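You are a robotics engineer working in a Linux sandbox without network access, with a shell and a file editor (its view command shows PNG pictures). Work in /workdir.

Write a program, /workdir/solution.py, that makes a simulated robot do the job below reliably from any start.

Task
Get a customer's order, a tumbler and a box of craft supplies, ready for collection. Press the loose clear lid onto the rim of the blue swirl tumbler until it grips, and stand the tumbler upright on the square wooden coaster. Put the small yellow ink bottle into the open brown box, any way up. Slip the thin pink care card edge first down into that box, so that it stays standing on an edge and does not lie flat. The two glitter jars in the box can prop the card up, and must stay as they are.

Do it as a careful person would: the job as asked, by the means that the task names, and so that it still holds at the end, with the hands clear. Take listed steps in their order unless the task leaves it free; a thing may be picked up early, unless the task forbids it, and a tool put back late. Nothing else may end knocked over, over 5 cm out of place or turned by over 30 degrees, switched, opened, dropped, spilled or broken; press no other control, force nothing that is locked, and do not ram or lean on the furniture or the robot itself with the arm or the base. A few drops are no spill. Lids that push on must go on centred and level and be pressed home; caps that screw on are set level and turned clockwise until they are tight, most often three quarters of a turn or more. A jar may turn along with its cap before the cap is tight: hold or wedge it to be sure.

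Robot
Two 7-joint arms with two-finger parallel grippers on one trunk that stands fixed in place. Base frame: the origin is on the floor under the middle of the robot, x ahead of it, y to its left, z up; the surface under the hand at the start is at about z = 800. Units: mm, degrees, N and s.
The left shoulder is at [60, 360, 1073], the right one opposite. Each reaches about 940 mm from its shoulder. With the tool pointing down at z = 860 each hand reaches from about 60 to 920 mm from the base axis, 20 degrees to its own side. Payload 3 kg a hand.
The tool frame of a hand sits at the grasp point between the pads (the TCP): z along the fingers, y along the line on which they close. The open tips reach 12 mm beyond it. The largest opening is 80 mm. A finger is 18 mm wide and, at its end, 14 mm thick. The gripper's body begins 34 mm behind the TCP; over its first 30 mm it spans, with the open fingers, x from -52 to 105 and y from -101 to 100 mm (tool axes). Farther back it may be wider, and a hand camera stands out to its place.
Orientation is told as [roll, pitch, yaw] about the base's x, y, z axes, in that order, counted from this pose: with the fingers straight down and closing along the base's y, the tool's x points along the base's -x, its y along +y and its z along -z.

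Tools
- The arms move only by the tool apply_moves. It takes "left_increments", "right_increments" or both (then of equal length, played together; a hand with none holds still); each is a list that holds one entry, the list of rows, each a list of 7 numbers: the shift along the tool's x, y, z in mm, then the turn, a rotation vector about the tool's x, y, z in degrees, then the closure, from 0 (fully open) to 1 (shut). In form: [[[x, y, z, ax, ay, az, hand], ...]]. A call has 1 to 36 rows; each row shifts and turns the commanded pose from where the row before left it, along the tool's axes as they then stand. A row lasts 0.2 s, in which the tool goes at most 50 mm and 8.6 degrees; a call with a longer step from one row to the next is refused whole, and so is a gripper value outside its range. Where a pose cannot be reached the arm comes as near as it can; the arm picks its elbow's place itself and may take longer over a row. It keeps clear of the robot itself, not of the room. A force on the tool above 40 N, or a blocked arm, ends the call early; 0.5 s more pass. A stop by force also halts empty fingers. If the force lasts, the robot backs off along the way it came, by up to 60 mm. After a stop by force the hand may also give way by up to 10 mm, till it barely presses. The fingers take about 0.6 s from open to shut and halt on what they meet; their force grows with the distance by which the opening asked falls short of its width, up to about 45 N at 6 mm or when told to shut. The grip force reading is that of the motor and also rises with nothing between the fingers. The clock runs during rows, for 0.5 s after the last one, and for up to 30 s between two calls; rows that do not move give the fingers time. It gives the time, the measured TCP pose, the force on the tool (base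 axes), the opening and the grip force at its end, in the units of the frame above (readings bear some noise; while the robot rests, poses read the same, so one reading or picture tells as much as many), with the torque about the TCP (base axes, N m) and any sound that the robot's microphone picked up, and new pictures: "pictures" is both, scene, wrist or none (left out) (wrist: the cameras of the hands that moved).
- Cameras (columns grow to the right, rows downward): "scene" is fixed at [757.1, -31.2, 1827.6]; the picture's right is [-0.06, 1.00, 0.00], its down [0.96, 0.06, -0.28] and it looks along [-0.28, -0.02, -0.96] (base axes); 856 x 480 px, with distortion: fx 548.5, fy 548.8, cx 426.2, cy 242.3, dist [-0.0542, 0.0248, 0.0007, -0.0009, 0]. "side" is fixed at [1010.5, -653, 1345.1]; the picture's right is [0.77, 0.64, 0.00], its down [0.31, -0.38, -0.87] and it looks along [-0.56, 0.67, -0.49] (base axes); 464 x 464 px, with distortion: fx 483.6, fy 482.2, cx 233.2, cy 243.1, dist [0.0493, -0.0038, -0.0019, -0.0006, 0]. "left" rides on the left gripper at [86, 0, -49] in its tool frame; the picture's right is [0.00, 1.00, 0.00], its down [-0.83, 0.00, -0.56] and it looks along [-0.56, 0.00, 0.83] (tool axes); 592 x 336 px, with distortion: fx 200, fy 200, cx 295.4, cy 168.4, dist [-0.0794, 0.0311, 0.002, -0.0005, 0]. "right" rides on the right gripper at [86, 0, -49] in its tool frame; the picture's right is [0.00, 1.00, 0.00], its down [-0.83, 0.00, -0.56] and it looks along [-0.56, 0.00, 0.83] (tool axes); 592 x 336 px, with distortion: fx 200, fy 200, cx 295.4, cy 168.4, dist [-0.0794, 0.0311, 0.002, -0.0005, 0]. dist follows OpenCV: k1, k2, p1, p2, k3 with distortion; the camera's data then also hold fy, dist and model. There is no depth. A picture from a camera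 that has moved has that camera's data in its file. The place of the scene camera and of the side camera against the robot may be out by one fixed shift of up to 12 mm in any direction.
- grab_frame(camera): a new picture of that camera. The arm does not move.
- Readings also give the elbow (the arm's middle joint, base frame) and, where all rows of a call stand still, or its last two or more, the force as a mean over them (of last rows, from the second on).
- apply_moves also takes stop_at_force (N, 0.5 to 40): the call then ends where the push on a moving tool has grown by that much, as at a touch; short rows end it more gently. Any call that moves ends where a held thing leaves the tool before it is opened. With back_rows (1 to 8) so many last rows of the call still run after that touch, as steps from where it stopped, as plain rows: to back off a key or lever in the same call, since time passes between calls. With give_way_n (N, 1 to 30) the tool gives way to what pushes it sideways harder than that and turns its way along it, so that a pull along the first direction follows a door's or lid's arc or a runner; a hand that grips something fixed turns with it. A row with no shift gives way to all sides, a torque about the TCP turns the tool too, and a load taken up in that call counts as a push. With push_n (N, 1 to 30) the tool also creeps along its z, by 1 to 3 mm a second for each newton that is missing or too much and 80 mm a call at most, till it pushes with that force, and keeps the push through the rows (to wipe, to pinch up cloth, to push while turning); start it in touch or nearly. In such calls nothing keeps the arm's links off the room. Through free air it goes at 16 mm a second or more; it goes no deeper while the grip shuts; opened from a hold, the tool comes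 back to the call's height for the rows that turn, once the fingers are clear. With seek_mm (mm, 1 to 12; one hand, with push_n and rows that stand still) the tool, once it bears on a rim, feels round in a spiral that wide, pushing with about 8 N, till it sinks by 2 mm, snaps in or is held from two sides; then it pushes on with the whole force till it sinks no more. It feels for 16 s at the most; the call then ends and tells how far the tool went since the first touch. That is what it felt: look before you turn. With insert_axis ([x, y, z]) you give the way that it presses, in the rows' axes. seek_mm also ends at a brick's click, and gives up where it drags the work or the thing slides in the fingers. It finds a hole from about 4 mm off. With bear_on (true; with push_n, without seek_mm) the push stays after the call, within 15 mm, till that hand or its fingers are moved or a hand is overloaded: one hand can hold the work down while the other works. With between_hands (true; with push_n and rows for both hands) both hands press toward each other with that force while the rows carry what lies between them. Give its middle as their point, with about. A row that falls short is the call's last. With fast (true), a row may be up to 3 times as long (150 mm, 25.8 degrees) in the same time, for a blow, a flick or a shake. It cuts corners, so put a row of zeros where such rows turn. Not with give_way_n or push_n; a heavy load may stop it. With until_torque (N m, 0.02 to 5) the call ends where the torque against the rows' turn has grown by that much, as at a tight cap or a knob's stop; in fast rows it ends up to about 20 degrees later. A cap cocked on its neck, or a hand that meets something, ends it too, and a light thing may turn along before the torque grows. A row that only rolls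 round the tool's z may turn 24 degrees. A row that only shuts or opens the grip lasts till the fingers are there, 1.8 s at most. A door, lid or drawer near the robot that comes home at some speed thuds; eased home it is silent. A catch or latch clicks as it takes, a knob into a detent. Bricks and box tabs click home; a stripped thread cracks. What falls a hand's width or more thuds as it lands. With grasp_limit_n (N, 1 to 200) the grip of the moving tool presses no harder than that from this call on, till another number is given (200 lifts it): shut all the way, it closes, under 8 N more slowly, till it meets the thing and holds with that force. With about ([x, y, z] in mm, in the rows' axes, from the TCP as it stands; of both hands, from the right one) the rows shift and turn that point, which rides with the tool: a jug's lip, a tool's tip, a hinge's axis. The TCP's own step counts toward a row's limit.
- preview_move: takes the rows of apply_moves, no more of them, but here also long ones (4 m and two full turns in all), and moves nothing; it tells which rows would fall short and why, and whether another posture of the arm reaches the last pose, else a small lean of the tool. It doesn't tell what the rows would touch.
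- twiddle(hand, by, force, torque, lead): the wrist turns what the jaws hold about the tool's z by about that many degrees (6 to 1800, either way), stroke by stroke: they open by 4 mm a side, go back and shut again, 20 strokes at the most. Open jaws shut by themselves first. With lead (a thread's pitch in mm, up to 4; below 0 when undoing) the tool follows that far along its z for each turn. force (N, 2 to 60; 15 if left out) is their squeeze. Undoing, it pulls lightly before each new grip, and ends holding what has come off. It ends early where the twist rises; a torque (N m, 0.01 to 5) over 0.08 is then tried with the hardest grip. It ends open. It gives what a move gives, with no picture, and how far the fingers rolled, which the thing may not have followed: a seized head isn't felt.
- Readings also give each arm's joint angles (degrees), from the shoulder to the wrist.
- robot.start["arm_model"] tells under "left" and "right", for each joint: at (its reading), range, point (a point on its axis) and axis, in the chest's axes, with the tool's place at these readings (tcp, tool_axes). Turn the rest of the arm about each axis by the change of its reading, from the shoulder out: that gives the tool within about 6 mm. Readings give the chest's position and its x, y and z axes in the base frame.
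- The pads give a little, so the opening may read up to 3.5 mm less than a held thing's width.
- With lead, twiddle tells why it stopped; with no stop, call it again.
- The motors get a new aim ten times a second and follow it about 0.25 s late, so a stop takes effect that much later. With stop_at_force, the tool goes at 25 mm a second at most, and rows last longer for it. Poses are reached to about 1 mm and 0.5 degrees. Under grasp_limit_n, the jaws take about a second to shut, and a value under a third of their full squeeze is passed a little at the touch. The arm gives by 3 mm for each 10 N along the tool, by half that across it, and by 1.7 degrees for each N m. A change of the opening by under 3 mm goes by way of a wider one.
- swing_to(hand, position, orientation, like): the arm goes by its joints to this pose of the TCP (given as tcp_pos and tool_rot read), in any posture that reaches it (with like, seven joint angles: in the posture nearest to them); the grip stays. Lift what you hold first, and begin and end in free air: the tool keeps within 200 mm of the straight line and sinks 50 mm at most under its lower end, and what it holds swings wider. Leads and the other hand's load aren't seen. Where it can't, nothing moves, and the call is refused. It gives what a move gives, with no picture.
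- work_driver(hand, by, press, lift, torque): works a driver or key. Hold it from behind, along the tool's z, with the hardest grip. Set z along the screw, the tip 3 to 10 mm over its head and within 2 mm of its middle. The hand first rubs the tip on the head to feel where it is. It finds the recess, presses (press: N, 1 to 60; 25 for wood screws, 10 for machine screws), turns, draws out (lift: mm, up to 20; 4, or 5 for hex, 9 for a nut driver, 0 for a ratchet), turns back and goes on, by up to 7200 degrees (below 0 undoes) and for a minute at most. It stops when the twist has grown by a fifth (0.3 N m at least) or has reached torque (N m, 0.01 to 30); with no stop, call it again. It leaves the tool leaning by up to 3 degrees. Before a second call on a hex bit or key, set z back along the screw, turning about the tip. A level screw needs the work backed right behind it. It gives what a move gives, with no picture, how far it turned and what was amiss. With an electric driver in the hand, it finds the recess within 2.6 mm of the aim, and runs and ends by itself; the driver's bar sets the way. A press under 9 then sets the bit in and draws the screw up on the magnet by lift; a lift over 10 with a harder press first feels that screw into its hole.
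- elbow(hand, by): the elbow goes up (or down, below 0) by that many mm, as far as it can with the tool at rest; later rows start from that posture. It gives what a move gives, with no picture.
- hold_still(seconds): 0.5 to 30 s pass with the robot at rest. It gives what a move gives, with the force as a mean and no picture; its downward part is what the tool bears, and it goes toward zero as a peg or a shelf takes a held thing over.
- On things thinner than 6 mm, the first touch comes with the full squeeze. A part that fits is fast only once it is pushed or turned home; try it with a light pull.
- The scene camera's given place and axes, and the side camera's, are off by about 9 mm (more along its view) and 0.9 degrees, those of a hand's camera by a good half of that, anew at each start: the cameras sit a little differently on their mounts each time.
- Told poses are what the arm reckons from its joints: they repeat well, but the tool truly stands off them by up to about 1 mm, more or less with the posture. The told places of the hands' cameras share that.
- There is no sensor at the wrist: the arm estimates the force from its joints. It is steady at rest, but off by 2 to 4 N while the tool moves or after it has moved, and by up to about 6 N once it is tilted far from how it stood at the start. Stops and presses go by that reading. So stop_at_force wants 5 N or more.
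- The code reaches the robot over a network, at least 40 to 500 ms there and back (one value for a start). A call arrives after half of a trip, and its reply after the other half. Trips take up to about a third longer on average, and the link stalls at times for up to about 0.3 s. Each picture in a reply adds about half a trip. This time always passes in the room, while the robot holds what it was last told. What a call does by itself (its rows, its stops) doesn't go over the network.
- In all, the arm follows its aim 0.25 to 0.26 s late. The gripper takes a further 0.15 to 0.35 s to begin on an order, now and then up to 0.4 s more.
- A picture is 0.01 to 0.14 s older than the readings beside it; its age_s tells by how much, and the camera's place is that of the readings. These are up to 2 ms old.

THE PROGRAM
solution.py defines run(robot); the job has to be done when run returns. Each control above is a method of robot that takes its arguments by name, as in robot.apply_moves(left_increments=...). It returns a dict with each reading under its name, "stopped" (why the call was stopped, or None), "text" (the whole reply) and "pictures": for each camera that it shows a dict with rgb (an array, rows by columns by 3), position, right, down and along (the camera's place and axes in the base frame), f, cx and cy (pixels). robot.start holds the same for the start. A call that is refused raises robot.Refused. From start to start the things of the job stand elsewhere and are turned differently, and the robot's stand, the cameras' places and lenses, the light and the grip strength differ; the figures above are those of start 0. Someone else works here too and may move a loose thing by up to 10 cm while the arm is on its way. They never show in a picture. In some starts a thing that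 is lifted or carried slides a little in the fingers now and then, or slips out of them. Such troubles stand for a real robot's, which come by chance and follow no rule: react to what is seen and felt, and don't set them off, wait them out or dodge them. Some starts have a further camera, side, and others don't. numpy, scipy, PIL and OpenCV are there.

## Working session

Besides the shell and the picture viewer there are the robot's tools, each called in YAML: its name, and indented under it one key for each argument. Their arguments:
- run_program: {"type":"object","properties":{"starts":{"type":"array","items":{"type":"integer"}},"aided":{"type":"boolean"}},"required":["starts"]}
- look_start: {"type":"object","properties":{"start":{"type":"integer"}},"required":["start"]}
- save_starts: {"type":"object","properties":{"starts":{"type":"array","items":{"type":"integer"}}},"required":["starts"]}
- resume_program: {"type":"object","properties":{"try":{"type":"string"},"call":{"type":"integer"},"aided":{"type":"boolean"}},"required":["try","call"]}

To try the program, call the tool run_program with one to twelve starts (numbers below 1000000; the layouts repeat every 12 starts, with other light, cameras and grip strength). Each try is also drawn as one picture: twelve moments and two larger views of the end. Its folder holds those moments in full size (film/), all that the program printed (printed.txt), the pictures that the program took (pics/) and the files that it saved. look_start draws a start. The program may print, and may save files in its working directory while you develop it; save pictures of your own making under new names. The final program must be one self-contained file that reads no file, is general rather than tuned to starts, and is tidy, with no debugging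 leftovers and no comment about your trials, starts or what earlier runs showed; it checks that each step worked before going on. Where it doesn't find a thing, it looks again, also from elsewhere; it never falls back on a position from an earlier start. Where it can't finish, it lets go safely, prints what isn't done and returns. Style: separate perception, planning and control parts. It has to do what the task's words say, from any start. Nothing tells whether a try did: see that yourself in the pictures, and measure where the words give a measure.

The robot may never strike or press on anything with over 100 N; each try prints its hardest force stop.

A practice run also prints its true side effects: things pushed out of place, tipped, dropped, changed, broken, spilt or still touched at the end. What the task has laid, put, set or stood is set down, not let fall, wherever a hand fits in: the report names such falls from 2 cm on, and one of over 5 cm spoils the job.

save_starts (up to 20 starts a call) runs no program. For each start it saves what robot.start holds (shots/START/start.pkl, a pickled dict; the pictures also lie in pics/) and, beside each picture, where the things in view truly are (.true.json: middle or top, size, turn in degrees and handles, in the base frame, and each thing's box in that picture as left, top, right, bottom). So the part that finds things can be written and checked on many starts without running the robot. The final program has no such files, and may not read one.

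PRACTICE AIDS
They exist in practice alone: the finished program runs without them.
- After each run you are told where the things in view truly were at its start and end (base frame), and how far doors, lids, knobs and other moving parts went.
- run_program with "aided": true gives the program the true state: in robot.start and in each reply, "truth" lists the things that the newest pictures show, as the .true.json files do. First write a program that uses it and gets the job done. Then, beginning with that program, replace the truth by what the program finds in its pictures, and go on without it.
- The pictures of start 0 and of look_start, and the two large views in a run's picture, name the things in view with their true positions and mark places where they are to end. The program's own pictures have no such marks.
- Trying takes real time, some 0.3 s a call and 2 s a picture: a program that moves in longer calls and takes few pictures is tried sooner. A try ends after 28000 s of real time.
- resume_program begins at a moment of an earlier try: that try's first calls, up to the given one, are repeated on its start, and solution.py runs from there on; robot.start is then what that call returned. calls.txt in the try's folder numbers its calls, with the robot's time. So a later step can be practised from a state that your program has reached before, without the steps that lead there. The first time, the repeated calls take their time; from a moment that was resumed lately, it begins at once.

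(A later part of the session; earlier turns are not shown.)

```bash
cd /workdir/dev; cat src/22_fit.py src/24_find.py
```

```text
@dataclass
class Sighting:
    """A shape fitted to a view, with the edge pixels that bear the fit out."""
    place: np.ndarray
    quality: float  # 0 to 1
    shown: float  # the share of the outline that nothing hides
    borne_out: float  # the share of that on which an edge lies
    edges: dict = field(default_factory=dict)
    jars: list = field(default_factory=list)


CELL = 2.5


def mean_seen(values, otherwise=0.0):
    seen = np.isfinite(values)
    return float(values[seen].mean()) if seen.any() else otherwise


def region_cells(region):
    (x0, x1), (y0, y1) = region
    return grid(np.arange(x0, x1, CELL), np.arange(y0, y1, CELL))


def around(xy, reach):
    return (xy[0] - reach, xy[0] + reach), (xy[1] - reach, xy[1] + reach)


def peaks(score, count, least):
    rows, columns = np.nonzero((score == maximum_filter(score, 9)) & (score > least))
    order = np.argsort(-score[rows, columns])[:count]
    return list(zip(rows[order], columns[order]))


def propose(view, shape, region, count=4):
    """Rough places at which the cue drops across the shape's outline all round."""
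    pad = int((shape.radius + np.hypot(*shape.half) + shape.band) / CELL) + 2
    cells = region_cells(np.array(region) + [-pad * CELL, pad * CELL])
    top = view.cue_at(shape.cue, lift(cells, (shape.low + shape.top) / 2))
    rows, columns = top.shape[0] - 2 * pad, top.shape[1] - 2 * pad

    def window(point):
        i, j = np.round(point / CELL).astype(int) + pad
        return top[i:i + rows, j:j + columns]

    yaws, scores = shape.yaws(), []
    for yaw in yaws:
        total, seen = np.zeros((2, rows, columns), np.float32)
        for point, normal in zip(*shape.outline(np.array([0, 0, yaw]), 24)):
            drop = window(point - normal * shape.band) - window(point + normal * shape.band)
            known = np.isfinite(drop)
            total += np.where(known, np.clip(drop, -0.3, 0.7), 0)
            seen += known
        scores.append(total / np.maximum(seen, 14) / 0.7)
    best, turn = np.max(scores, axis=0), np.argmax(scores, axis=0)
    return [np.r_[cells[i + pad, j + pad], yaws[turn[i, j]]] for i, j in peaks(best, count, 0.25)]


def trace_edges(view, shape, place, swell, reach):
    """Looks for the steepest drop of the cue across the outline, widened by swell mm, up to
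    reach pixels away."""
    camera = view.camera
    points, normals, tangents = shape.contour(place, camera.position)
    outward = lift(normals, 0)
    points = points + outward * swell
    start = camera.project(points)
    across, along = (camera.project(points + step) - start for step in (outward, tangents))
    scale = np.abs(across[:, 0] * along[:, 1] - across[:, 1] * along[:, 0])
    scale = np.maximum(scale / np.maximum(np.linalg.norm(along, axis=1), 1e-6), 0.05)
    steps = np.arange(-reach - 2, reach + 2.01, 0.25)
    offsets = steps / scale[:, None]
    profile = view.cue_at(shape.cue, points[:, None] + outward[:, None] * offsets[..., None])
    visible = np.isfinite(profile).all(axis=1)
    profile = np.nan_to_num(profile)
    slope = profile[:, 4:-12] - profile[:, 12:-4]
    steps = steps[8:-8]
    best = np.argmax(slope * (1 - 0.4 * (steps / reach) ** 2), axis=1)
    rows = np.arange(len(points))
    crest = np.maximum(slope - 0.7 * slope[rows, best, None], 0)
    crest *= np.abs(steps - steps[best, None]) <= 1.5
    offset = (crest @ steps) / np.maximum(crest.sum(axis=1), 1e-9) / scale
    drop = profile[rows, best] - profile[rows, best + 16]
    strong = visible & (slope[rows, best] > 0.1) & (drop > 0.2)
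    return dict(points=points[:, :2], normals=normals, z=points[:, 2], scale=scale, offset=offset,
                visible=visible, strong=strong)


def fit(view, shape, place, reaches=(6, 3, 2)):
    """Draws the shape's outline onto the edges near a rough place."""
    place, swell = np.array(place, float), 0.0
    for reach in reaches:
        edges = trace_edges(view, shape, place, swell, reach)
        normals, arms, scale = edges["normals"], edges["points"] - place[:2], edges["scale"]
        turning = np.radians(arms[:, 0] * normals[:, 1] - arms[:, 1] * normals[:, 0])
        system = np.column_stack([normals, turning, np.ones(len(arms))]) * scale[:, None]
        wanted, change = edges["offset"] * scale, np.zeros(4)
        for width in np.geomspace(reach, 0.6, 5):
            weight = edges["strong"] / (1 + ((wanted - system @ change) / width) ** 2) ** 2
            weighted = system.T * weight
            change = np.linalg.solve(weighted @ system + np.diag([0.01, 0.01, 0.01, 1.0]),
                                     weighted @ wanted - [0, 0, 0, swell])
        place, swell = place + change[:3], swell + change[3]
    good = edges["strong"] & (np.abs(wanted - system @ change) < np.maximum(0.9, 1.0 * scale))
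    found = edges["points"] + normals * edges["offset"][:, None]
    kept = dict(pixels=view.camera.project(lift(found, edges["z"]))[good], z=edges["z"][good],
                scale=scale[good], index=np.flatnonzero(good))
    filled = mean_seen(view.cue_at(shape.fill, shape.inside(place, view.camera.position)))
    quality = good.mean() / max(edges["visible"].mean(), 0.55) * ramp(filled, 0.3, 0.65)
    zoom = view.camera.doubt / max(view.camera.position[2] - shape.top, 30)
    leeway = 2.5 / scale.mean() + zoom * (shape.radius + np.mean(shape.half))
    return Sighting(place, quality * ramp(abs(swell) / leeway, 1.6, 1.0),
                    edges["visible"].mean(), good.sum() / max(edges["visible"].sum(), 1), kept)


def solve_mount(shape, pictures, sightings):
    """The mount of a hand's camera with which sightings of one thing from several sides agree,
    the thing's place, and how far (pixels) the worst picture stays off."""
    def misses(values):
        points, normals = shape.outline(values[6:9], 96)
        for picture, sighting in zip(pictures, sightings):
            edges = sighting.edges
            xy = Camera(picture, values[:6]).onto_plane(edges["pixels"], edges["z"])
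            if shape.radius:
                outside = np.linalg.norm(xy - values[6:8], axis=1) - shape.radius
            else:
                outside = np.sum((xy - points[edges["index"]]) * normals[edges["index"]], axis=1)
            yield outside * edges["scale"] - values[9] - values[10] * edges["scale"]

    def residuals(values):
        spread = np.array([4, 4, 4, 0.4, 0.4, 0.4, 100, 100, 100, 0.5, 0.5])
        return np.concatenate([*misses(values), (values - first) / spread])

    first = np.r_[np.zeros(6), sightings[0].place, 0, 0]
    values = least_squares(residuals, first, loss="soft_l1").x
    return values[:6], values[6:9], max(np.sqrt(np.mean(m ** 2)) for m in misses(values))


def find_flat(view, shape, region, hints):
    return [fit(view, shape, place) for place in hints + propose(view, shape, region)]


def find_rim(view, shape, region, hints):
    """Dark openings with a blue wall under them."""
    found, eye = find_flat(view, shape, region, hints), view.camera.position
    for sighting in found:
        if distance(eye[:2], sighting.place[:2]) > 4 * WALL.radius:
            blue = view.cue_at(WALL.fill, WALL.inside(sighting.place, eye))
            sighting.quality *= ramp(mean_seen(blue, 0.2), 0.05, 0.25)
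    return found


def find_wall(view, shape, region, hints):
    """Blue walls with no blue beside or over them."""
    cells, eye = region_cells(region)[::2, ::2], view.camera.position
    flanks = cells[..., None, :] + shape.radials(cells, eye, [-1, 1]) * (shape.radius + 6)
    crown = cells[..., None, :] + shape.radials(cells, eye, [-0.6, 0, 0.6]) * (shape.radius - 7)
    outside = [lift(flanks, shape.top - down) for down in (10, 70, 130)] + [lift(crown, shape.top)]
    score = 0
    for sign, points in ((1, shape.inside(cells, eye)), (-1, np.concatenate(outside, -2))):
        blue = view.cue_at(shape.fill, points)
        shown = np.maximum(np.isfinite(blue).sum(-1), 0.6 * blue.shape[-1])
        score += sign * np.nansum(blue, -1) / shown
    places = hints + [np.r_[cells[i, j], 0] for i, j in peaks(score, 3, 0.3)]
    return [fit(view, shape, place, (8, 4, 3, 2)) for place in places]


def find_bottle(view, shape, region, hints):
    """Spots of yellow with a black cap over them and mostly bare table round them."""
    cells = region_cells(np.array(region) + [-35, 35])
    ink, cap, bare = (np.nan_to_num(view.cue_at(cue, lift(cells, TABLE + z)), nan=unseen)
                      for cue, z, unseen in (("yellow", 27, 0), ("cap", 68, 0), ("grey", 27, 0.7)))
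    ring = cv2.circle(np.zeros((27, 27), np.float32), (13, 13), 12, 1.0, 2)
    ink, cap = cv2.blur(ink, (11, 11)), cv2.blur(cap, (7, 7))
    eye = view.camera.position
    slant = np.linalg.norm(cells - eye[:2], axis=2) / (eye[2] - TABLE)
    expected = 0.12 + 0.3 * ramp(slant, 0.1, 0.6)  # from straight above the cap hides most ink
    score = (ramp(ink / expected, 0.2, 1.0) * ramp(cap, 0.3, 0.8)
             * ramp(cv2.filter2D(bare, -1, ring / ring.sum()), 0.25, 0.6))
    found = []
    for i, j in peaks(score * (1 + 0.1 * ink + 0.2 * cap), 3, 0.3):
        sighting = fit(view, shape, np.r_[cells[i, j], 0], (4, 3, 2))
        sighting.quality = score[i, j] * ramp(sighting.quality, -0.2, 0.6)
        found.append(sighting)
    return found


def find_fallen(view, shape, region, hints):
    """Small black blots (cap and nozzle) that point away from some yellow, on a bare table."""
    def seen(cue, along, across, unseen):
        points = np.einsum("nij,abj->nabi", turns, grid(along, across)) + middle
        return np.nan_to_num(view.cue_at(cue, lift(points, shape.top)), nan=unseen).mean((1, 2))

    cells = region_cells(np.array(region) + [-50, 50])
    black = np.nan_to_num(view.cue_at(shape.cue, lift(cells, shape.top))) > 0.5
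    _, labels, stats, _ = cv2.connectedComponentsWithStats(black.astype(np.uint8))
    turns = np.array([turn_matrix(yaw) for yaw in range(0, 360, 3)])
    found = []
    for label in np.flatnonzero(np.abs(stats[:, cv2.CC_STAT_AREA] * CELL ** 2 - 700) < 450):
        middle = cells[labels == label].mean(axis=0)
        blot = cells[labels == label] - middle
        spread = (blot @ turns[..., 0].T).std(axis=0)
        ink = seen(shape.fill, np.arange(-70, -34, 3), np.arange(-12, 13, 3), 0.0)
        beside = np.arange(-88, 21, 6), [-32, -26, 26, 32]
        score = (ramp(ink - 2 * seen(shape.fill, *beside, 0.0), 0.02, 0.15)
                 * ramp(seen("grey", *beside, 0.7), 0.25, 0.6)
                 * ramp(spread / spread.min().clip(1), 1.1, 1.5))
        if score.max() > 0.1 and 3.3 < spread.min() and spread.max() < 18:
            yaw = bearing((0, 0), (score * ink) ** 2 @ turns[..., 0])
            back = shape.half[0] - (blot @ heading(yaw)).max()
            found.append(Sighting(np.r_[middle - back * heading(yaw), yaw], score.max(), 1.0, 1.0))
    return found


def find_box(view, shape, region, hints):
    """Brown boxes round two white jar lids."""
    region = np.array(region) + [-60, 60]
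    lids = [fit(view, JAR, place, (4, 2, 2)) for place in propose(view, JAR, region, 6)]
    found = []
    for one, other in itertools.combinations([lid for lid in lids if lid.quality > 0.35], 2):
        span = other.place[:2] - one.place[:2]
        if 40 < np.linalg.norm(span) < 200:
            yaw = bearing(one.place, other.place)
            sighting = fit(view, shape, np.r_[one.place[:2] + span / 2, yaw], (8, 4, 2))
            sighting.jars = [one.place[:2], other.place[:2]]
            found.append(sighting)
    if not any(sighting.quality > 0.6 for sighting in found):
        found += [fit(view, shape, place, (8, 4, 2)) for place in hints]
    return found


def sightings(view, shape, region, hints=()):
    """Where the view may show the thing, the likeliest place first. Hints are tried as well."""
    finder = {RIM: find_rim, WALL: find_wall, RAISED_WALL: find_wall, CAP: find_bottle,
              FALLEN: find_fallen, BOX: find_box}
    found = finder.get(shape, find_flat)(view, shape, region, list(hints))
    return sorted(found, key=lambda sighting: -sighting.quality)


def sighting_near(view, shape, last):
    """The thing round its last place, turned as little as its symmetry allows; None if it does
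    not show. Right at that place a poorer fit will do."""
    found = [sighting for sighting in sightings(view, shape, around(last, 130), [last])
             if sighting.quality >= (0.4 if distance(sighting.place[:2], last[:2]) < 6 else 0.6)]
    if not found:
        return None
    best = found[0]
    place = np.r_[best.place[:2], last[2] + wrap(best.place[2] - last[2], shape.symmetry)]
    if abs(wrap(place[2] - best.place[2])) > 1:
        again = fit(view, shape, place, (2,))
        place, best.edges = again.place, again.edges
    best.place = place
    return best


def refit(view, shape, place):
    """How far a view bears out a place that is already well known."""
    return fit(view, shape, place, (4, 3, 2))


def patch_in_box(view, box, cue):
    """The middle of what shows of that cue through the box's opening; None if nothing does."""
    opening = grid(*(np.arange(5 - half, half - 4) for half in BOX.half))
    cells = box[:2] + opening @ turn_matrix(box[2]).T
    patch = cv2.blur(np.nan_to_num(view.cue_at(cue, lift(cells, BOX.top))), (9, 9))
    return cells[patch > 0.8 * patch.max()].mean(axis=0) if patch.max() > 0.3 else None


def card_stands(view, box):
    """Whether the card shows in the box, and not lying across the top of it."""
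    across = sightings(view, CARD.higher(JAR.top - TABLE), around(box, BOX.half[0]))
    return (patch_in_box(view, box, "pink") is not None
            and not any(sighting.quality > 0.75 for sighting in across))


def way_is_bare(view, start, goal, reach):
    """Whether the view shows only table within reach of the line between two places, as far as
    it shows anything there."""
    along = np.arange(0, distance(start[:2], goal[:2]), CELL)
    cells = grid(along, np.arange(-reach, reach, CELL)) @ turn_matrix(bearing(start, goal)).T
    bare = view.cue_at("grey", lift(start[:2] + cells, TABLE))
    return bool(cv2.blur(np.nan_to_num(bare, nan=1.0), (7, 7)).min() > 0.35)


def held_card(view, pose, expected):
    """The corners, in the tool's axes, of the card that another hand holds in that pose: the
    expected ones, unless it is seen to have slid or turned. The view is turned so that the card's
    plane stands for the table."""
    camera, axes = view.camera, tool_axes(pose)
    side = np.sign((camera.position - pose[:3]) @ axes[:, 1])
    plane = np.array([[0, side, 0], [0, 0, side], [1, 0, 0]])
    camera.position = (camera.position - pose[:3]) @ axes @ plane + [0, 0, CARD.top]
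    camera.axes = (axes @ plane).T @ camera.axes
    middle = np.r_[(expected.mean(axis=0) @ plane)[:2], 0]
    found = sightings(view, CARD, around(middle, 40), [middle])[0]
    slid, _, turned = found.place - middle
    print("held card", found.place - middle, found.quality, found.shown)  # DBG
    if found.quality < 0.5 or (abs(slid) < 5 and abs(wrap(turned, 180)) < 6):
        return expected
    return (CARD.corners(found.place)[:4] - [0, 0, TABLE]) @ plane.T


WORKSPACE = ((350.0, 1080.0), (-750.0, 750.0))


def agreed(views, shape):
    """The sightings that the views bear out best, with their votes, the best first."""
    seen = [sightings(view, shape, WORKSPACE) for view in views]
    ranked = []
    for sighting in itertools.chain(*seen):
        votes = sum(max([0] + [other.quality - 0.35 for other in found
                               if distance(other.place[:2], sighting.place[:2]) < 40])
                    for found in seen)
        if sighting.quality > 0.5:
            ranked.append((votes, sighting))
    return sorted(ranked, key=lambda entry: (-entry[0], -entry[1].quality))


@dataclass
class Edge:
    """The table's edge toward the robot: a point on it and the heading square onto the table."""
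    point: np.ndarray
    inward: float

    def depth(self, xy):
        return (xy - self.point) @ heading(self.inward)

    def at_depth(self, xy, depth):
        """The point abreast of xy that lies so far inside the edge."""
        return xy + heading(self.inward) * (depth - self.depth(xy))


def find_table_edge(views, guess, reach, width, length):
    """The straight line within reach of the guess across which the views change colour most,
    over a strip of that width and length; None if no line stands out."""
    depths = np.arange(-reach - width, reach + width + 1.0)
    cells = grid(depths, np.arange(-length / 2, length / 2, 8))
    angles = guess.inward + np.arange(-4, 4.1, 0.5)
    strength = np.zeros((len(angles), len(depths) - width))
    for view, (i, angle) in itertools.product(views, enumerate(angles)):
        pixels = view.camera.project(lift(cells @ turn_matrix(angle).T + guess.point, TABLE))
        change = 0
        for weight, channel in ((1, view.light), (2, view.red), (2, view.blue)):
            strip = sample(np.where(view.clear, channel, np.nan), pixels)
            across = cv2.blur(np.nan_to_num(strip[width:] - strip[:-width]), (5, 3))
            change = change + weight * np.abs(across)
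        line = np.minimum(change, 0.2).mean(axis=1)
        strength[i] += np.sqrt(np.maximum(line - np.median(line), 0)) / len(views)
    i, j = np.unravel_index(np.argmax(strength), strength.shape)
    if strength[i, j] < 0.12:
        return None
    crest = np.maximum(strength[i] - 0.8 * strength[i, j], 0)
    crest *= np.abs(np.arange(len(crest)) - j) <= width
    depth = np.average(depths[:-width] + width / 2, weights=crest)
    return Edge(guess.point + heading(angles[i]) * depth, angles[i])
```

```bash
cd /workdir/dev; cat src/50_bench.py
```

```text
class Bench:
    """The two hands and what is known of the table: finds things, and gets hands to them."""

    def __init__(self, robot):
        self.robot = robot
        self.hands = [Hand(robot, "right"), Hand(robot, "left")]
        self.busy = self.hands[0]  # the hand that was last sent out
        # By each thing's name: the shape by which it shows at present, where it last stood on
        # the table, and where it was when it slipped out of a hand
        self.shapes = {shape.name: shape for shape in (RIM, LID, COASTER, BOX, CAP, CARD)}
        self.places, self.dropped = {}, {}
        self.jars = []
        self.mistaken = []  # shapes, and spots at which a closer look did not find them
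        self.survey_views = []

    def standing(self):
        """The places of the things that are not in a hand."""
        held = [hand.load.name for hand in self.hands if hand.load]
        return {name: place for name, place in self.places.items() if name not in held}

    def block(self, name):
        shape, place = self.shapes[name], self.places[name]
        return Block(place[:2], shape.crown, shape.half, shape.radius + shape.beside, place[2])

    def blocks(self, *but):
        """The things on the table as obstacles, but for the flat card and those named."""
        return [self.block(name) for name in self.standing() if name not in ("card", *but)]

    def nearest_hands(self, place):
        return sorted(self.hands, key=lambda hand: distance(hand.model.shoulder, place[:2]))

    # Getting about

    def other(self, hand):
        return self.hands[hand is self.hands[0]]

    def park(self, hand):
        """Takes the arm out of the way, and into its usual posture."""
        rest = make_pose((420, 450 * hand.outward), TABLE + 400, 0)
        if not hand.upright():
            hand.follow([at_height(hand.pose, TABLE + 400)])
        elif distance(hand.pose, rest) > 20:
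            hand.follow([at_height(hand.pose, max(hand.pose[2], RAISED_WALL.top + 65))])
            hand.move(rest)
        if np.abs(hand.joints - PARKED_POSTURE).max() > 20:
            try:
                hand.swing(rest, PARKED_POSTURE)
            except Setback:
                hand.move(rest)

    def travel(self, hand, pose):
        self.park(self.other(hand))
        self.busy = hand
        if not hand.load:
            hand.opening = OPEN
        hand.move(*route_over(hand.pose, pose, self.blocks(), hand.hang()))

    def swing_out(self, hand, pose, posture):
        """Brings the hand over the pose, pointing down, and swings it into that pose."""
        self.travel(hand, make_pose(pose, max(pose[2], TABLE + 250), np.clip(pose[5], -90, 90)))
        hand.swing(pose, posture)

    def look_from(self, options):
        """Takes a hand to the first of the poses that is to be had, and gives its view."""
        hand, (pose,) = choose(options, self.blocks())
        self.travel(hand, pose)
        return hand.view()

    # Finding things

    def survey(self):
        """Looks over the table with the arms out of the way."""
        for hand in self.hands:
            self.park(hand)
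        scene = self.robot.grab_frame(camera="scene")["pictures"]["scene"]
        self.survey_views = [hand.view() for hand in self.hands] + [View(scene)]

    def outlooks(self, name):
        """Further views of the table, one by one; first of where the thing has dropped."""
        spots = [((430, 150), 0), ((430, -200), 0), ((600, 380), -60), ((600, -420), 60),
                 ((660, 100), -140), ((660, -220), 140)]
        if name in self.dropped:
            x, y = np.clip(self.dropped[name], (450, -450), (700, 450))
            spots = [((x, y + aside), 0) for aside in (60, -60)] + spots
        for xy, yaw in spots:
            hand = self.nearest_hands(xy)[0]
            self.travel(hand, make_pose(xy, TABLE + 300, yaw))
            yield hand.view()

    def likelihood(self, shape, xy):
        """A spot counts for less where a closer look has found nothing, or far from where the
        thing has dropped, and for nothing if the shape's height does not go with the coaster."""
        if shape in (WALL, RAISED_WALL, LID, RAISED_LID) and "coaster" in self.places:
            gap = self.block("coaster").gaps(lift([xy], 0.0))[0]
            if (gap < (35 if shape.name == "lid" else 10)) != (shape in (RAISED_WALL, RAISED_LID)):
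                return 0.0
        doubts = sum(other is shape and distance(spot, xy) < 40 for other, spot in self.mistaken)
        doubts += distance(self.dropped.get(shape.name, xy), xy) > 300
        return 1 / (1 + 2 * doubts)

    def pick_out(self, name, views, least):
        """Notes the place on which the views agree. Tells whether there is one."""
        shapes = [self.shapes[name]]
        if name in self.dropped or any(shape.name == name for shape, _ in self.mistaken):
            shapes = next((guises for guises in GUISES if shapes[0] in guises), shapes)
        entries = [(votes * self.likelihood(shape, sighting.place[:2]), shape, sighting)
                   for shape in shapes for votes, sighting in agreed(views, shape)]
        votes, shape, sighting = max(entries, key=lambda entry: entry[0], default=(0, None, None))
        if votes >= least:
            self.note(shape, sighting)
        return votes >= least

    def note(self, shape, sighting):
        self.shapes[shape.name], self.places[shape.name] = shape, sighting.place
        if sighting.jars:
            self.jars = sighting.jars

    def find(self, name):
        """The thing's place; it is searched for if it is not known."""
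        if name not in self.places:
            self.survey()
            views, outlooks = list(self.survey_views), self.outlooks(name)
            while not self.pick_out(name, views, 0.8):
                view = next(outlooks, None)
                if view is not None:
                    views.append(view)
                elif self.pick_out(name, views, 0.3):
                    break
                else:
                    raise Setback(f"the {name} is nowhere to be seen")
        return self.places[name]

    def sight(self, view, name):
        """Notes the thing's place from a close view. Gives the sighting; None if the thing does
        not show round its last place."""
        tumbler = self.standing().get("tumbler")
        if name != "tumbler" and tumbler is not None:
            view.hide(RAISED_WALL.corners(tumbler, 2))
        sighting = sighting_near(view, self.shapes[name], self.places[name])
        if sighting:
            self.note(self.shapes[name], sighting)
        return sighting

    def forget(self, name):
        self.mistaken.append((self.shapes[name], self.places.pop(name)[:2]))
        raise Setback(f"the {name} is not where it was thought to be")

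    def close_views(self, name):
        """Views of the thing from three sides, one by one."""
        place = self.find(name)
        for turn, up in ((0, 0), (45, 100), (-45, 100)):
            yield self.look_from(vantages(self.nearest_hands(place), self.shapes[name], place,
                                          turn, up))

    def inspect(self, name):
        """Measures the thing's place with an empty hand. Gives the view in which it showed."""
        for view in self.close_views(name):
            if self.sight(view, name):
                return view
        return self.forget(name)

    def calibrate(self, hand, name):
        """Measures how the hand's camera sits, from pictures of one thing taken all round."""
        shape, pictures, seen = self.shapes[name], [], []
        low = max(shape.top + 43, TABLE + 160)
        for yaw, z in ((0, low + 100), (-45, low), (60, low), (165, low)):
            options = circuit_poses(hand, self.find(name)[:2], -hand.outward * yaw, z)
            self.travel(hand, choose(options, self.blocks())[1][0])
            pictures.append(hand.picture())
            seen.append(self.sight(hand.view(pictures[-1]), name) or self.forget(name))
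        mount, place, miss = solve_mount(shape, pictures, seen)
        if miss < 1.5:
            seen = [fit(View(picture, mount), shape, place, (3, 2)) for picture in pictures]
            mount, place, miss = solve_mount(shape, pictures, seen)
        if not miss < 1.0:
            raise Setback(f"the pictures of the {name} do not agree")
        hand.mount, self.places[name] = mount, place

    def replan(self, plan):
        """What plan gives; if it finds no way from where the arms are, from where they park."""
        try:
            return plan()
        except Setback:
            if any(hand.load or not hand.upright() for hand in self.hands):
                raise
        for hand in self.hands:
            self.park(hand)
        return plan()

    def approach(self, name, plan):
        """Brings a hand to the first of the poses that plan gives, and looks. If the thing is
        elsewhere by then, it plans anew. Gives the hand and the poses, set right by the look."""
        for _ in range(4):
            hand, stops = self.replan(plan)
            self.travel(hand, stops[0])
            last = self.places[name]
            if not self.sight(hand.view(), name):
                raise Setback(f"the {name} does not show where it stood")
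            change = self.places[name] - last
            if np.hypot(*change[:2]) < 8 and abs(change[2]) < (6 if name == "bottle" else 3):
                return hand, [stops[0], shifted(stops[1], change[:2]), *stops[2:]]
        raise Setback(f"the {name} does not keep still")

    def confirm(self, hand, name, within=4.0):
        """A last look from close by, to see that the thing has not been moved."""
        place = self.places[name]
        sighting = refit(hand.view(), self.shapes[name], place)
        if sighting.shown > 0.15 and (sighting.borne_out < 0.3
                                      or distance(sighting.place[:2], place[:2]) > within):
            raise Setback(f"the {name} has been moved")
```

```bash
cd /workdir/dev; cat src/60_job.py
```

```text
# ----------------------------------------------------------------------------------------------
# The job
# ----------------------------------------------------------------------------------------------

class Job(Bench):
    """The steps of the job. Each raises Setback unless it has seen or felt that it worked."""

    def __init__(self, robot):
        super().__init__(robot)
        self.homes = {}  # by each thing's name, the spot from which it was first taken
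        self.lid_on = False  # whether the lid is thought to lie on the tumbler
        self.packed_bottle = None  # where in the box it shows
        self.edge = None
        self.upset = False  # whether a step was broken off

    def attempt(self, step, tries=6):
        """Tries a step, clearing up after each setback. Tells whether it worked."""
        for _ in range(tries):
            try:
                if self.upset:
                    self.clear_up()
                step()
                return True
            except Setback as setback:
                print(f"Setback: {setback}.")
                self.upset = True
                if isinstance(setback, Slip):
                    self.note_drop(setback.name, setback.xy)
        return False

    def note_drop(self, name, xy):
        self.dropped[name] = xy
        self.places.pop(name, None)
        if name == "lid":
            self.shapes[name] = LID
            self.lid_on = distance(xy, self.places["tumbler"][:2]) < 100

    def clear_up(self):
        """Sets down what is held where it was taken from, and draws the hand clear."""
        hand = self.busy
        if hand.load and abs(hand.load.grasp[3]) > 45:
            self.lay_on_edge(hand, hand.load.grasp)
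        elif hand.load:
            self.travel(hand, raised(hand.load.grasp, 28))
            hand.lower(35, force=5)
        hand.let_go(min(hand.width + 20, OPEN))
        if not hand.upright():
            self.park(hand)
        self.upset = False

    def look_round(self):
        """Finds the things roughly, and measures the mounts of the hands' cameras."""
        self.survey()
        for name in self.shapes:
            self.pick_out(name, self.survey_views, 0.8)
        for hand in self.hands:
            names = sorted(("tumbler", "card", "coaster"), key=lambda name: distance(
                self.find(name)[:2], (550, 250 * hand.outward)))
            for name in names:
                if hand.mount is None:
                    self.attempt(lambda: self.calibrate(hand, name), tries=1)
            if hand.mount is None:
                raise Setback(f"the mount of the {hand.side} camera could not be measured")

    def finish(self):
        for hand in self.hands:
            self.park(hand)

    # Ways of taking things and setting them down

    def take(self, hand, name, force=200.0):
        self.homes.setdefault(name, self.places[name][:2])
        hand.take(name, self.shapes[name].corners(self.places[name], 1), force)

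    def pick_up(self, name, plan, opening=OPEN, force=200.0):
        """Looks at a low thing, takes it and lifts it a little. Gives the hand and the last pose
        of the plan."""
        hand, stops = self.approach(name, plan)
        hand.open(opening)
        if self.shapes[name] in (LID, CAP) and name not in self.dropped:
            hand.settle(raised(stops[1], 46))
            self.confirm(hand, name)
        if not hand.come_down_to(stops[1]):
            raise Setback(f"the hand met something on its way down to the {name}")
        self.take(hand, name, force)
        hand.rise(20, step=10)
        return hand, stops[-1]

    def set_down(self, hand, goal, shape, opening=OPEN):
        """Sets the load down on the table, where it is to show by that shape."""
        self.travel(hand, raised(goal, 25))
        hand.lower(35, force=5)
        xy = goal[:2] + (tool_axes(goal) @ hand.load.corners.mean(axis=0))[:2]
        yaw = self.places[shape.name][2] + goal[5] - hand.load.grasp[5]
        self.shapes[shape.name], self.places[shape.name] = shape, np.r_[xy, yaw]
        hand.let_go(opening)

    def measure_edge(self, xy):
        """Finds the table's edge, and measures it abreast of that spot."""
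        rough = find_table_edge(self.survey_views, Edge(np.array([400.0, 0.0]), 0.0), 130, 12, 900)
        self.edge = None
        if rough is not None:
            over = rough.at_depth(xy, 95)
            view = self.look_from((hand, [make_pose(over, TABLE + z, rough.inward, 25)])
                                  for hand in self.nearest_hands(xy) for z in (160, 280))
            abreast = Edge(rough.at_depth(xy, 0), rough.inward)
            self.edge = find_table_edge([view], abreast, 30, 4, 400)
            print("edge", self.edge)  # DBG
        if self.edge is None:
            self.survey()
            raise Setback("the table's edge does not show")

    def pinch(self, hand, shape, place):
        """Takes a flat thing by the part that juts out over the table's edge."""
        high, near, pinch = pinch_route(hand, shape, place)
        self.swing_out(hand, high, LEVEL_POSTURE)
        hand.opening = 28.0 + shape.top - TABLE
        hand.move(near, step=25)
        hand.settle(near)
        hand.move(pinch, step=5, stop_at_force=8)
        hand.take(shape.name, replace(shape, above=4.0).corners(place) - [0, 0, 2])
        hand.rise(40, step=10)

    def lay_on_edge(self, hand, pinch):
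        if hand.upright():
            self.swing_out(hand, raised(backed(pinch, -40), 190), LEVEL_POSTURE)
        hand.move(at_height(pinch, hand.pose[2]), raised(pinch, 20), step=20)
        hand.settle(raised(pinch, 10))
        hand.move(raised(pinch, 2), step=3)

    # The lid

    def plan_lid(self, goal, stop=None, closing=None):
        """The way to bring the lid's top to the goal; if a stop is given, the fingers close along
        that heading there."""
        top = lift(self.places["lid"][:2], self.shapes["lid"].top)
        options = lid_visits(self.nearest_hands(goal), top, goal)
        if stop is not None:
            options = closing_along(options, stop, closing)
        return choose(options, self.blocks("lid"), wanted=12)

    def feel_lid_home(self, closings):
        """Takes the lid where it is known to lie but does not show well, trying the fingers along
        one heading after the other, and lays it where it first lay."""
        for closing in closings:
            hand, (_, grasp, home) = self.plan_lid(lift(self.homes["lid"], LID.top), 1, closing)
            self.travel(hand, raised(grasp, 40))
            if hand.come_down_to(grasp):
                self.take(hand, "lid")
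                hand.rise(20, step=5)
                return self.set_down(hand, home, LID)
            hand.rise(40)
        raise Setback("the fingers do not get round the lid")

    def turn_lid_over(self):
        """Lays the lid over the table's edge, pinches it there, and rolls it over."""
        self.measure_edge(self.homes["lid"])
        pincher, place = plan_pinch(self.nearest_hands(self.homes["lid"]), LID, self.homes["lid"],
                                    self.edge, self.blocks("lid"))
        hand, goal = self.pick_up("lid", lambda: self.plan_lid(lift(place[:2], LID.top), 2,
                                                               self.edge.inward))
        self.set_down(hand, goal, LID)
        self.pinch(pincher, LID, place)
        high, _, pinch = pinch_route(pincher, LID, place)
        half_turn = -180 * pincher.outward
        pincher.move(high, step=20)
        pincher.play([rolled(pincher.pose, by) for by in np.linspace(0, half_turn, 24)])
        self.lay_on_edge(pincher, rolled(pinch, half_turn))
        pincher.let_go(45.0)
        self.park(pincher)
        self.places["lid"] = place * [1, 1, 0]
        self.feel_lid_home(self.edge.inward + np.array([0, 90]))

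    def retrieve_lid(self):
        """Brings a lid that has dropped back to where it first lay, the right way up."""
        hand, goal = self.pick_up("lid", lambda: self.plan_lid(lift(self.homes["lid"], LID.top)))
        upside_down = hand.width < BRIM_GRIP
        self.set_down(hand, goal, LID)
        if upside_down:
            self.turn_lid_over()
        del self.dropped["lid"]

    def take_lid(self):
        """Gives the hand, and the yaw at which it is to lay the lid on the tumbler."""
        def plan():
            return self.plan_lid(lift(self.places["tumbler"][:2], RIM.crown))

        def plan_rim():
            hand, (_, _, seat) = plan()
            return hand, [raised(seat, 45), seat]

        self.shapes["tumbler"] = RIM
        self.find("tumbler")
        for name in ("box", "lid"):
            self.inspect(name)
        if "lid" in self.dropped:
            self.retrieve_lid()
        self.inspect("tumbler")
        self.approach("tumbler", plan_rim)
        hand, seat = self.pick_up("lid", plan)
        if hand.width < BRIM_GRIP:
            self.dropped["lid"] = self.places["lid"][:2]
            raise Setback("the lid is not held by its brim")
        return hand, seat[5]

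    def lay_lid(self):
        hand, yaw = self.take_lid()
        grasp, rim = hand.load.grasp, self.places["tumbler"]
        middle = (lift(self.places["lid"][:2], LID.top) - grasp[:3]) @ tool_axes(grasp) * [1, 0, 1]
        seat = make_pose(rim, RIM.crown, yaw, grasp[4])
        over, near, *way = lid_entry(shifted(seat, -tool_axes(seat) @ middle), rim)
        self.travel(hand, over)
        self.confirm(hand, "tumbler")
        for _ in range(3):
            hand.settle(near, within=0.7)
            hand.follow(way, step=1.5, turn=1.3, stop_at_force=7)
            print("seat", hand.pose - way[-1])  # DBG
            if hand.pose[2] - way[-1][2] < 2.0 and abs(hand.pose[4] - way[-1][4]) < 1.5:
                break
            hand.rise(14, step=4)
        else:
            raise Setback("the lid does not go into the rim")
        hand.settle(way[-1], within=0.7)
        if not hand.lower(6, force=5, step=1):
            raise Setback("the tumbler is not under the lid")
        print("seated", hand.pose - way[-1], hand.sounds)  # DBG
        hand.open()
        self.lid_on = True
        del self.places["lid"]
        hand.rise(40)

    def snapped(self):
        return any("snap" in hand.sounds for hand in self.hands)

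    def touch_lid(self):
        """Sets shut fingers on the middle of the lid. Gives the hand, and by how much the lid
        stands higher than one that lies in the rim."""
        self.shapes["tumbler"] = WALL
        rim = self.find("tumbler")
        hands = sorted(self.hands, key=lambda hand: hand is not self.busy)
        hand, (touch,) = choose(press_visits(hands, rim), self.blocks())
        self.travel(hand, raised(touch, 35))
        hand.open(0.0)
        hand.settle(raised(touch, 20))
        if not hand.lower(28, step=2):
            hand.rise(40)
            self.inspect("tumbler")
            self.lid_on = distance(self.places["tumbler"][:2], rim[:2]) > 15
            raise Setback("the fingers did not meet the lid")
        print("press height", hand.pose[2] - touch[2], hand.sounds)  # DBG
        return hand, hand.pose[2] - touch[2]

    def close_tumbler(self):
        if not self.lid_on:
            self.lay_lid()
        hand, proud = self.touch_lid()
        if proud > 3.0:
            hand.rise(30, step=10)
            self.shapes["lid"], self.places["lid"] = ASKEW_LID, self.places["tumbler"]
            self.feel_lid_home(hand.pose[5] + np.array([90, 0, 45, 135]))
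            self.lid_on = False
            raise Setback("the lid lay askew on the rim")
        for deeper in (7, 3, 3):  # the arm gives, so the force grows with the depth
            hand.follow([raised(hand.pose, -deeper)] * 3, step=2)
            print("pressed", hand.force, hand.sounds)  # DBG
            if self.snapped():
                break
        hand.follow([raised(hand.pose, 45)], step=10)
        if not self.snapped():
            raise Setback("the lid has not snapped home")
        self.places.pop("lid", None)

    # The tumbler

    def tumbler_stands(self):
        off = distance(self.places["tumbler"][:2], self.find("coaster")[:2])
        print("tumbler off the coaster's middle", off)  # DBG
        return self.shapes["tumbler"] is RAISED_WALL and off < 10

    def way_to_coaster_is_free(self):
        tumbler, coaster = self.places["tumbler"], self.places["coaster"]
        if distance(tumbler[:2], coaster[:2]) > 300:
            return False
        middle = (tumbler + coaster) / 2
        view = self.look_from(vantages(self.nearest_hands(middle), COASTER, middle, up=160))
        view.hide(self.shapes["tumbler"].corners(tumbler, 5))
        view.hide(COASTER.corners(coaster, 5))
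        free = way_is_bare(view, tumbler, coaster, WALL.radius + 25)
        print("way free", free)  # DBG
        return free

    def take_tumbler(self):
        """Gives the hand, and the pose in which it would stand the tumbler on the coaster."""
        def plan():
            options = grasps(hands, wall, self.places["tumbler"], self.places["coaster"])
            return choose(options, self.blocks("tumbler"), wanted=15, last_hang=205)

        wall, hands = self.shapes["tumbler"], self.nearest_hands(self.places["coaster"])
        grasps = top_grasps
        try:
            self.replan(plan)
        except Setback:
            hands, grasps = hands[:1], side_grasps
            out = hands[0].outward
            self.swing_out(hands[0], make_pose((600, 150 * out), TABLE + 400, -165 * out, 88),
                           AHEAD_POSTURE)
        hand, (_, grasp, stand) = self.approach("tumbler", plan)
        hand.settle(backed(grasp, 42 if hand.upright() else 65))
        hand.move(grasp, step=4, stop_at_force=6)
        self.take(hand, "tumbler")
        return hand, stand

    def stand_tumbler(self):
        if self.shapes["tumbler"] is RIM:
            self.shapes["tumbler"] = WALL
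        self.inspect("tumbler")
        if self.tumbler_stands():
            return
        if self.shapes["tumbler"] is WALL:
            self.inspect("coaster")
        low = self.way_to_coaster_is_free()
        hand, stand = self.take_tumbler()
        over = raised(stand, 27)
        hand.move(at_height(hand.pose, over[2]), step=8)
        if low:
            hand.move(over, step=25)
        else:
            self.travel(hand, over)
        self.confirm(hand, "coaster")
        met = hand.lower(34, force=5)
        print("stand height", hand.pose[2] - stand[2])  # DBG
        if not met:
            raise Setback("the tumbler did not come to stand on the coaster")
        self.shapes["tumbler"] = RAISED_WALL
        self.places["tumbler"] = self.places["coaster"] * [1, 1, 0]
        hand.let_go(OPEN)
        if hand.upright():
            hand.move(shifted(hand.pose, -35 * heading(stand[5])))
        else:
            hand.move(backed(hand.pose, 55))
        if not (self.sight(hand.view(), "tumbler") and self.tumbler_stands()):
            raise Setback("the tumbler does not stand in the middle of the coaster")
        self.park(hand)

    # The bottle

    def bottle_is_packed(self):
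        """Looks into the box for the yellow ink, from several sides if need be."""
        views = itertools.chain([self.inspect("box")], self.views_into_box())
        for view in views:
            self.packed_bottle = patch_in_box(view, self.places["box"], "ink")
            if self.packed_bottle is not None:
                return True
        return False

    def views_into_box(self):
        box = self.places["box"]
        for along in (60, -60):
            over = shifted(box, along * heading(box[2]) + [60, 0])
            yield self.look_from(vantages(self.nearest_hands(over), BOX, over))

    def right_bottle(self):
        """Lays the fallen bottle where it first stood, and stands it up there."""
        def laying():
            options = laying_visits(hands, self.places["bottle"], home)
            return choose(options, self.blocks("bottle"), wanted=12)

        def righting():
            return choose(righting_visits(hands, self.places["bottle"]), self.blocks("bottle"))

        home = self.homes.setdefault("bottle", self.places["bottle"][:2])
        hands = self.nearest_hands(home)
        for plan, shape in ((laying, FALLEN), (righting, CAP)):
            hand, goal = self.pick_up("bottle", plan, 55.0, 25.0)
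            self.set_down(hand, goal, shape, 55.0)
        self.inspect("bottle")

    def plan_berth(self, hands):
        return choose(berth_visits(hands, self.places["box"]), self.blocks("bottle"), wanted=7)

    def pack_bottle(self):
        def plan():
            bottle, blocks = self.places["bottle"], self.blocks("bottle")
            hand, (berth,) = self.plan_berth(self.nearest_hands(bottle))
            return choose(bottle_visits(hand, bottle, berth[5], blocks), blocks)

        if "bottle" in self.places or "bottle" not in self.homes:
            self.inspect("box")
        elif self.bottle_is_packed():
            return
        self.inspect("bottle")
        if self.shapes["bottle"] is FALLEN:
            self.right_bottle()
        hand, _ = self.pick_up("bottle", plan, 50.0, 25.0)
        _, (berth,) = self.plan_berth([hand])
        self.travel(hand, raised(berth, 116))
        self.confirm(hand, "box", within=5)
        hand.settle(raised(berth, 110))
        met = hand.lower(116, force=5, step=5)
        print("bottle height", hand.pose[2] - berth[2])  # DBG
        if not met or hand.pose[2] - berth[2] > 30:
            raise Setback("the bottle did not come to stand in the box")
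        hand.open(38.0)
        del self.places["bottle"]
        hand.rise(110)
        if not self.bottle_is_packed():
            raise Setback("the bottle does not show in the box")

    # The card

    def slide_card(self, hand, goal, turning):
        def plan():
            options = slide_visits(hand, self.places["card"], goal, turning, self.edge)
            return choose(options, self.blocks(), wanted=15)

        _, (_, start, end) = self.approach("card", plan)
        hand.open(OPEN if turning else 30.0)
        hand.settle(raised(start, 12))
        self.confirm(hand, "card")
        if not hand.lower(20, step=2):
            raise Setback("the fingers did not meet the card")
        hand.follow([raised(hand.pose, -3.5)], step=2)
        hand.follow([at_height(end, hand.pose[2])], step=10, turn=4)
        self.places["card"] = self.places["card"] + (hand.pose - start)[[0, 1, 5]]
        hand.rise(10, step=5)
        hand.rise(100)
        if not self.sight(hand.view(), "card"):
            raise Setback("the card did not slide along with the fingers")
        print("card at", self.places["card"], "goal", goal, turning)  # DBG

    def offer_card(self):
        """Slides the card to where it juts out over the table's edge."""
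        self.inspect("card")
        xy = self.places["card"][:2]
        self.measure_edge(xy)
        hand, goal = plan_pinch(self.nearest_hands(xy), CARD, xy, self.edge, self.blocks())
        for _ in range(8):
            card = self.places["card"]
            slide = next_slide(card, goal, self.edge)
            if slide is None:
                return hand, np.r_[card[:2], goal[2] + wrap(card[2] - goal[2], 180)]
            self.slide_card(hand, *slide)
        raise Setback("the card will not slide to the table's edge")

    def turn_card_upright(self, hand):
        """Brings the pinched card in over the table, and up, and points it down."""
        start = hand.load.grasp
        ahead = tool_axes(start)[:2, 2]
        hand.move(shifted(start, lift(40 * ahead, 50)), shifted(start, lift(40 * ahead, 130)),
                  shifted(start, lift(70 * ahead, 200)))
        upright = make_pose(start[:2] + 100 * ahead, TABLE + 240, -90 * hand.outward)
        like = hand.model.solve(upright, DOWN_POSTURE, rounds=40)
        hand.swing(upright, DOWN_POSTURE if like is None else like)

    def card_is_packed(self):
        return card_stands(self.inspect("box"), self.places["box"])

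    def pack_card(self):
        def plan():
            options = slot_visits(hand, self.places["box"], self.jars, self.packed_bottle, corners)
            return choose(options, self.blocks())[1]

        if self.card_is_packed():
            return
        hand, card = self.offer_card()
        self.pinch(hand, CARD, card)
        self.turn_card_upright(hand)
        corners = hand.load.corners
        self.travel(hand, plan()[0])
        self.confirm(hand, "box", within=5)
        view = self.other(hand).view()
        hand.hide_fingers(view)
        hand.hide(view, GRIPPER_BODY)
        corners = held_card(view, hand.pose, corners)
        entry, slot = plan()
        hand.settle(entry)
        hand.move(slot, step=10)
        hand.open(40.0)
        del self.places["card"]
        hand.move(backed(slot, 100), step=15)
        if not self.card_is_packed():
            raise Setback("the card does not stand in the box")


def run(robot):
    job = Job(robot)
    steps = {"pressing the lid onto the tumbler": job.close_tumbler,
             "standing the tumbler on the coaster": job.stand_tumbler,
             "putting the ink bottle into the box": job.pack_bottle,
             "slipping the card into the box": job.pack_card}
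    ready = job.attempt(job.look_round)
    for name, step in steps.items():
        if not (ready and job.attempt(step)):
            print(f"Not done: {name}.")
    if not job.attempt(job.finish):
        print("Not done: drawing the hands clear.")
```

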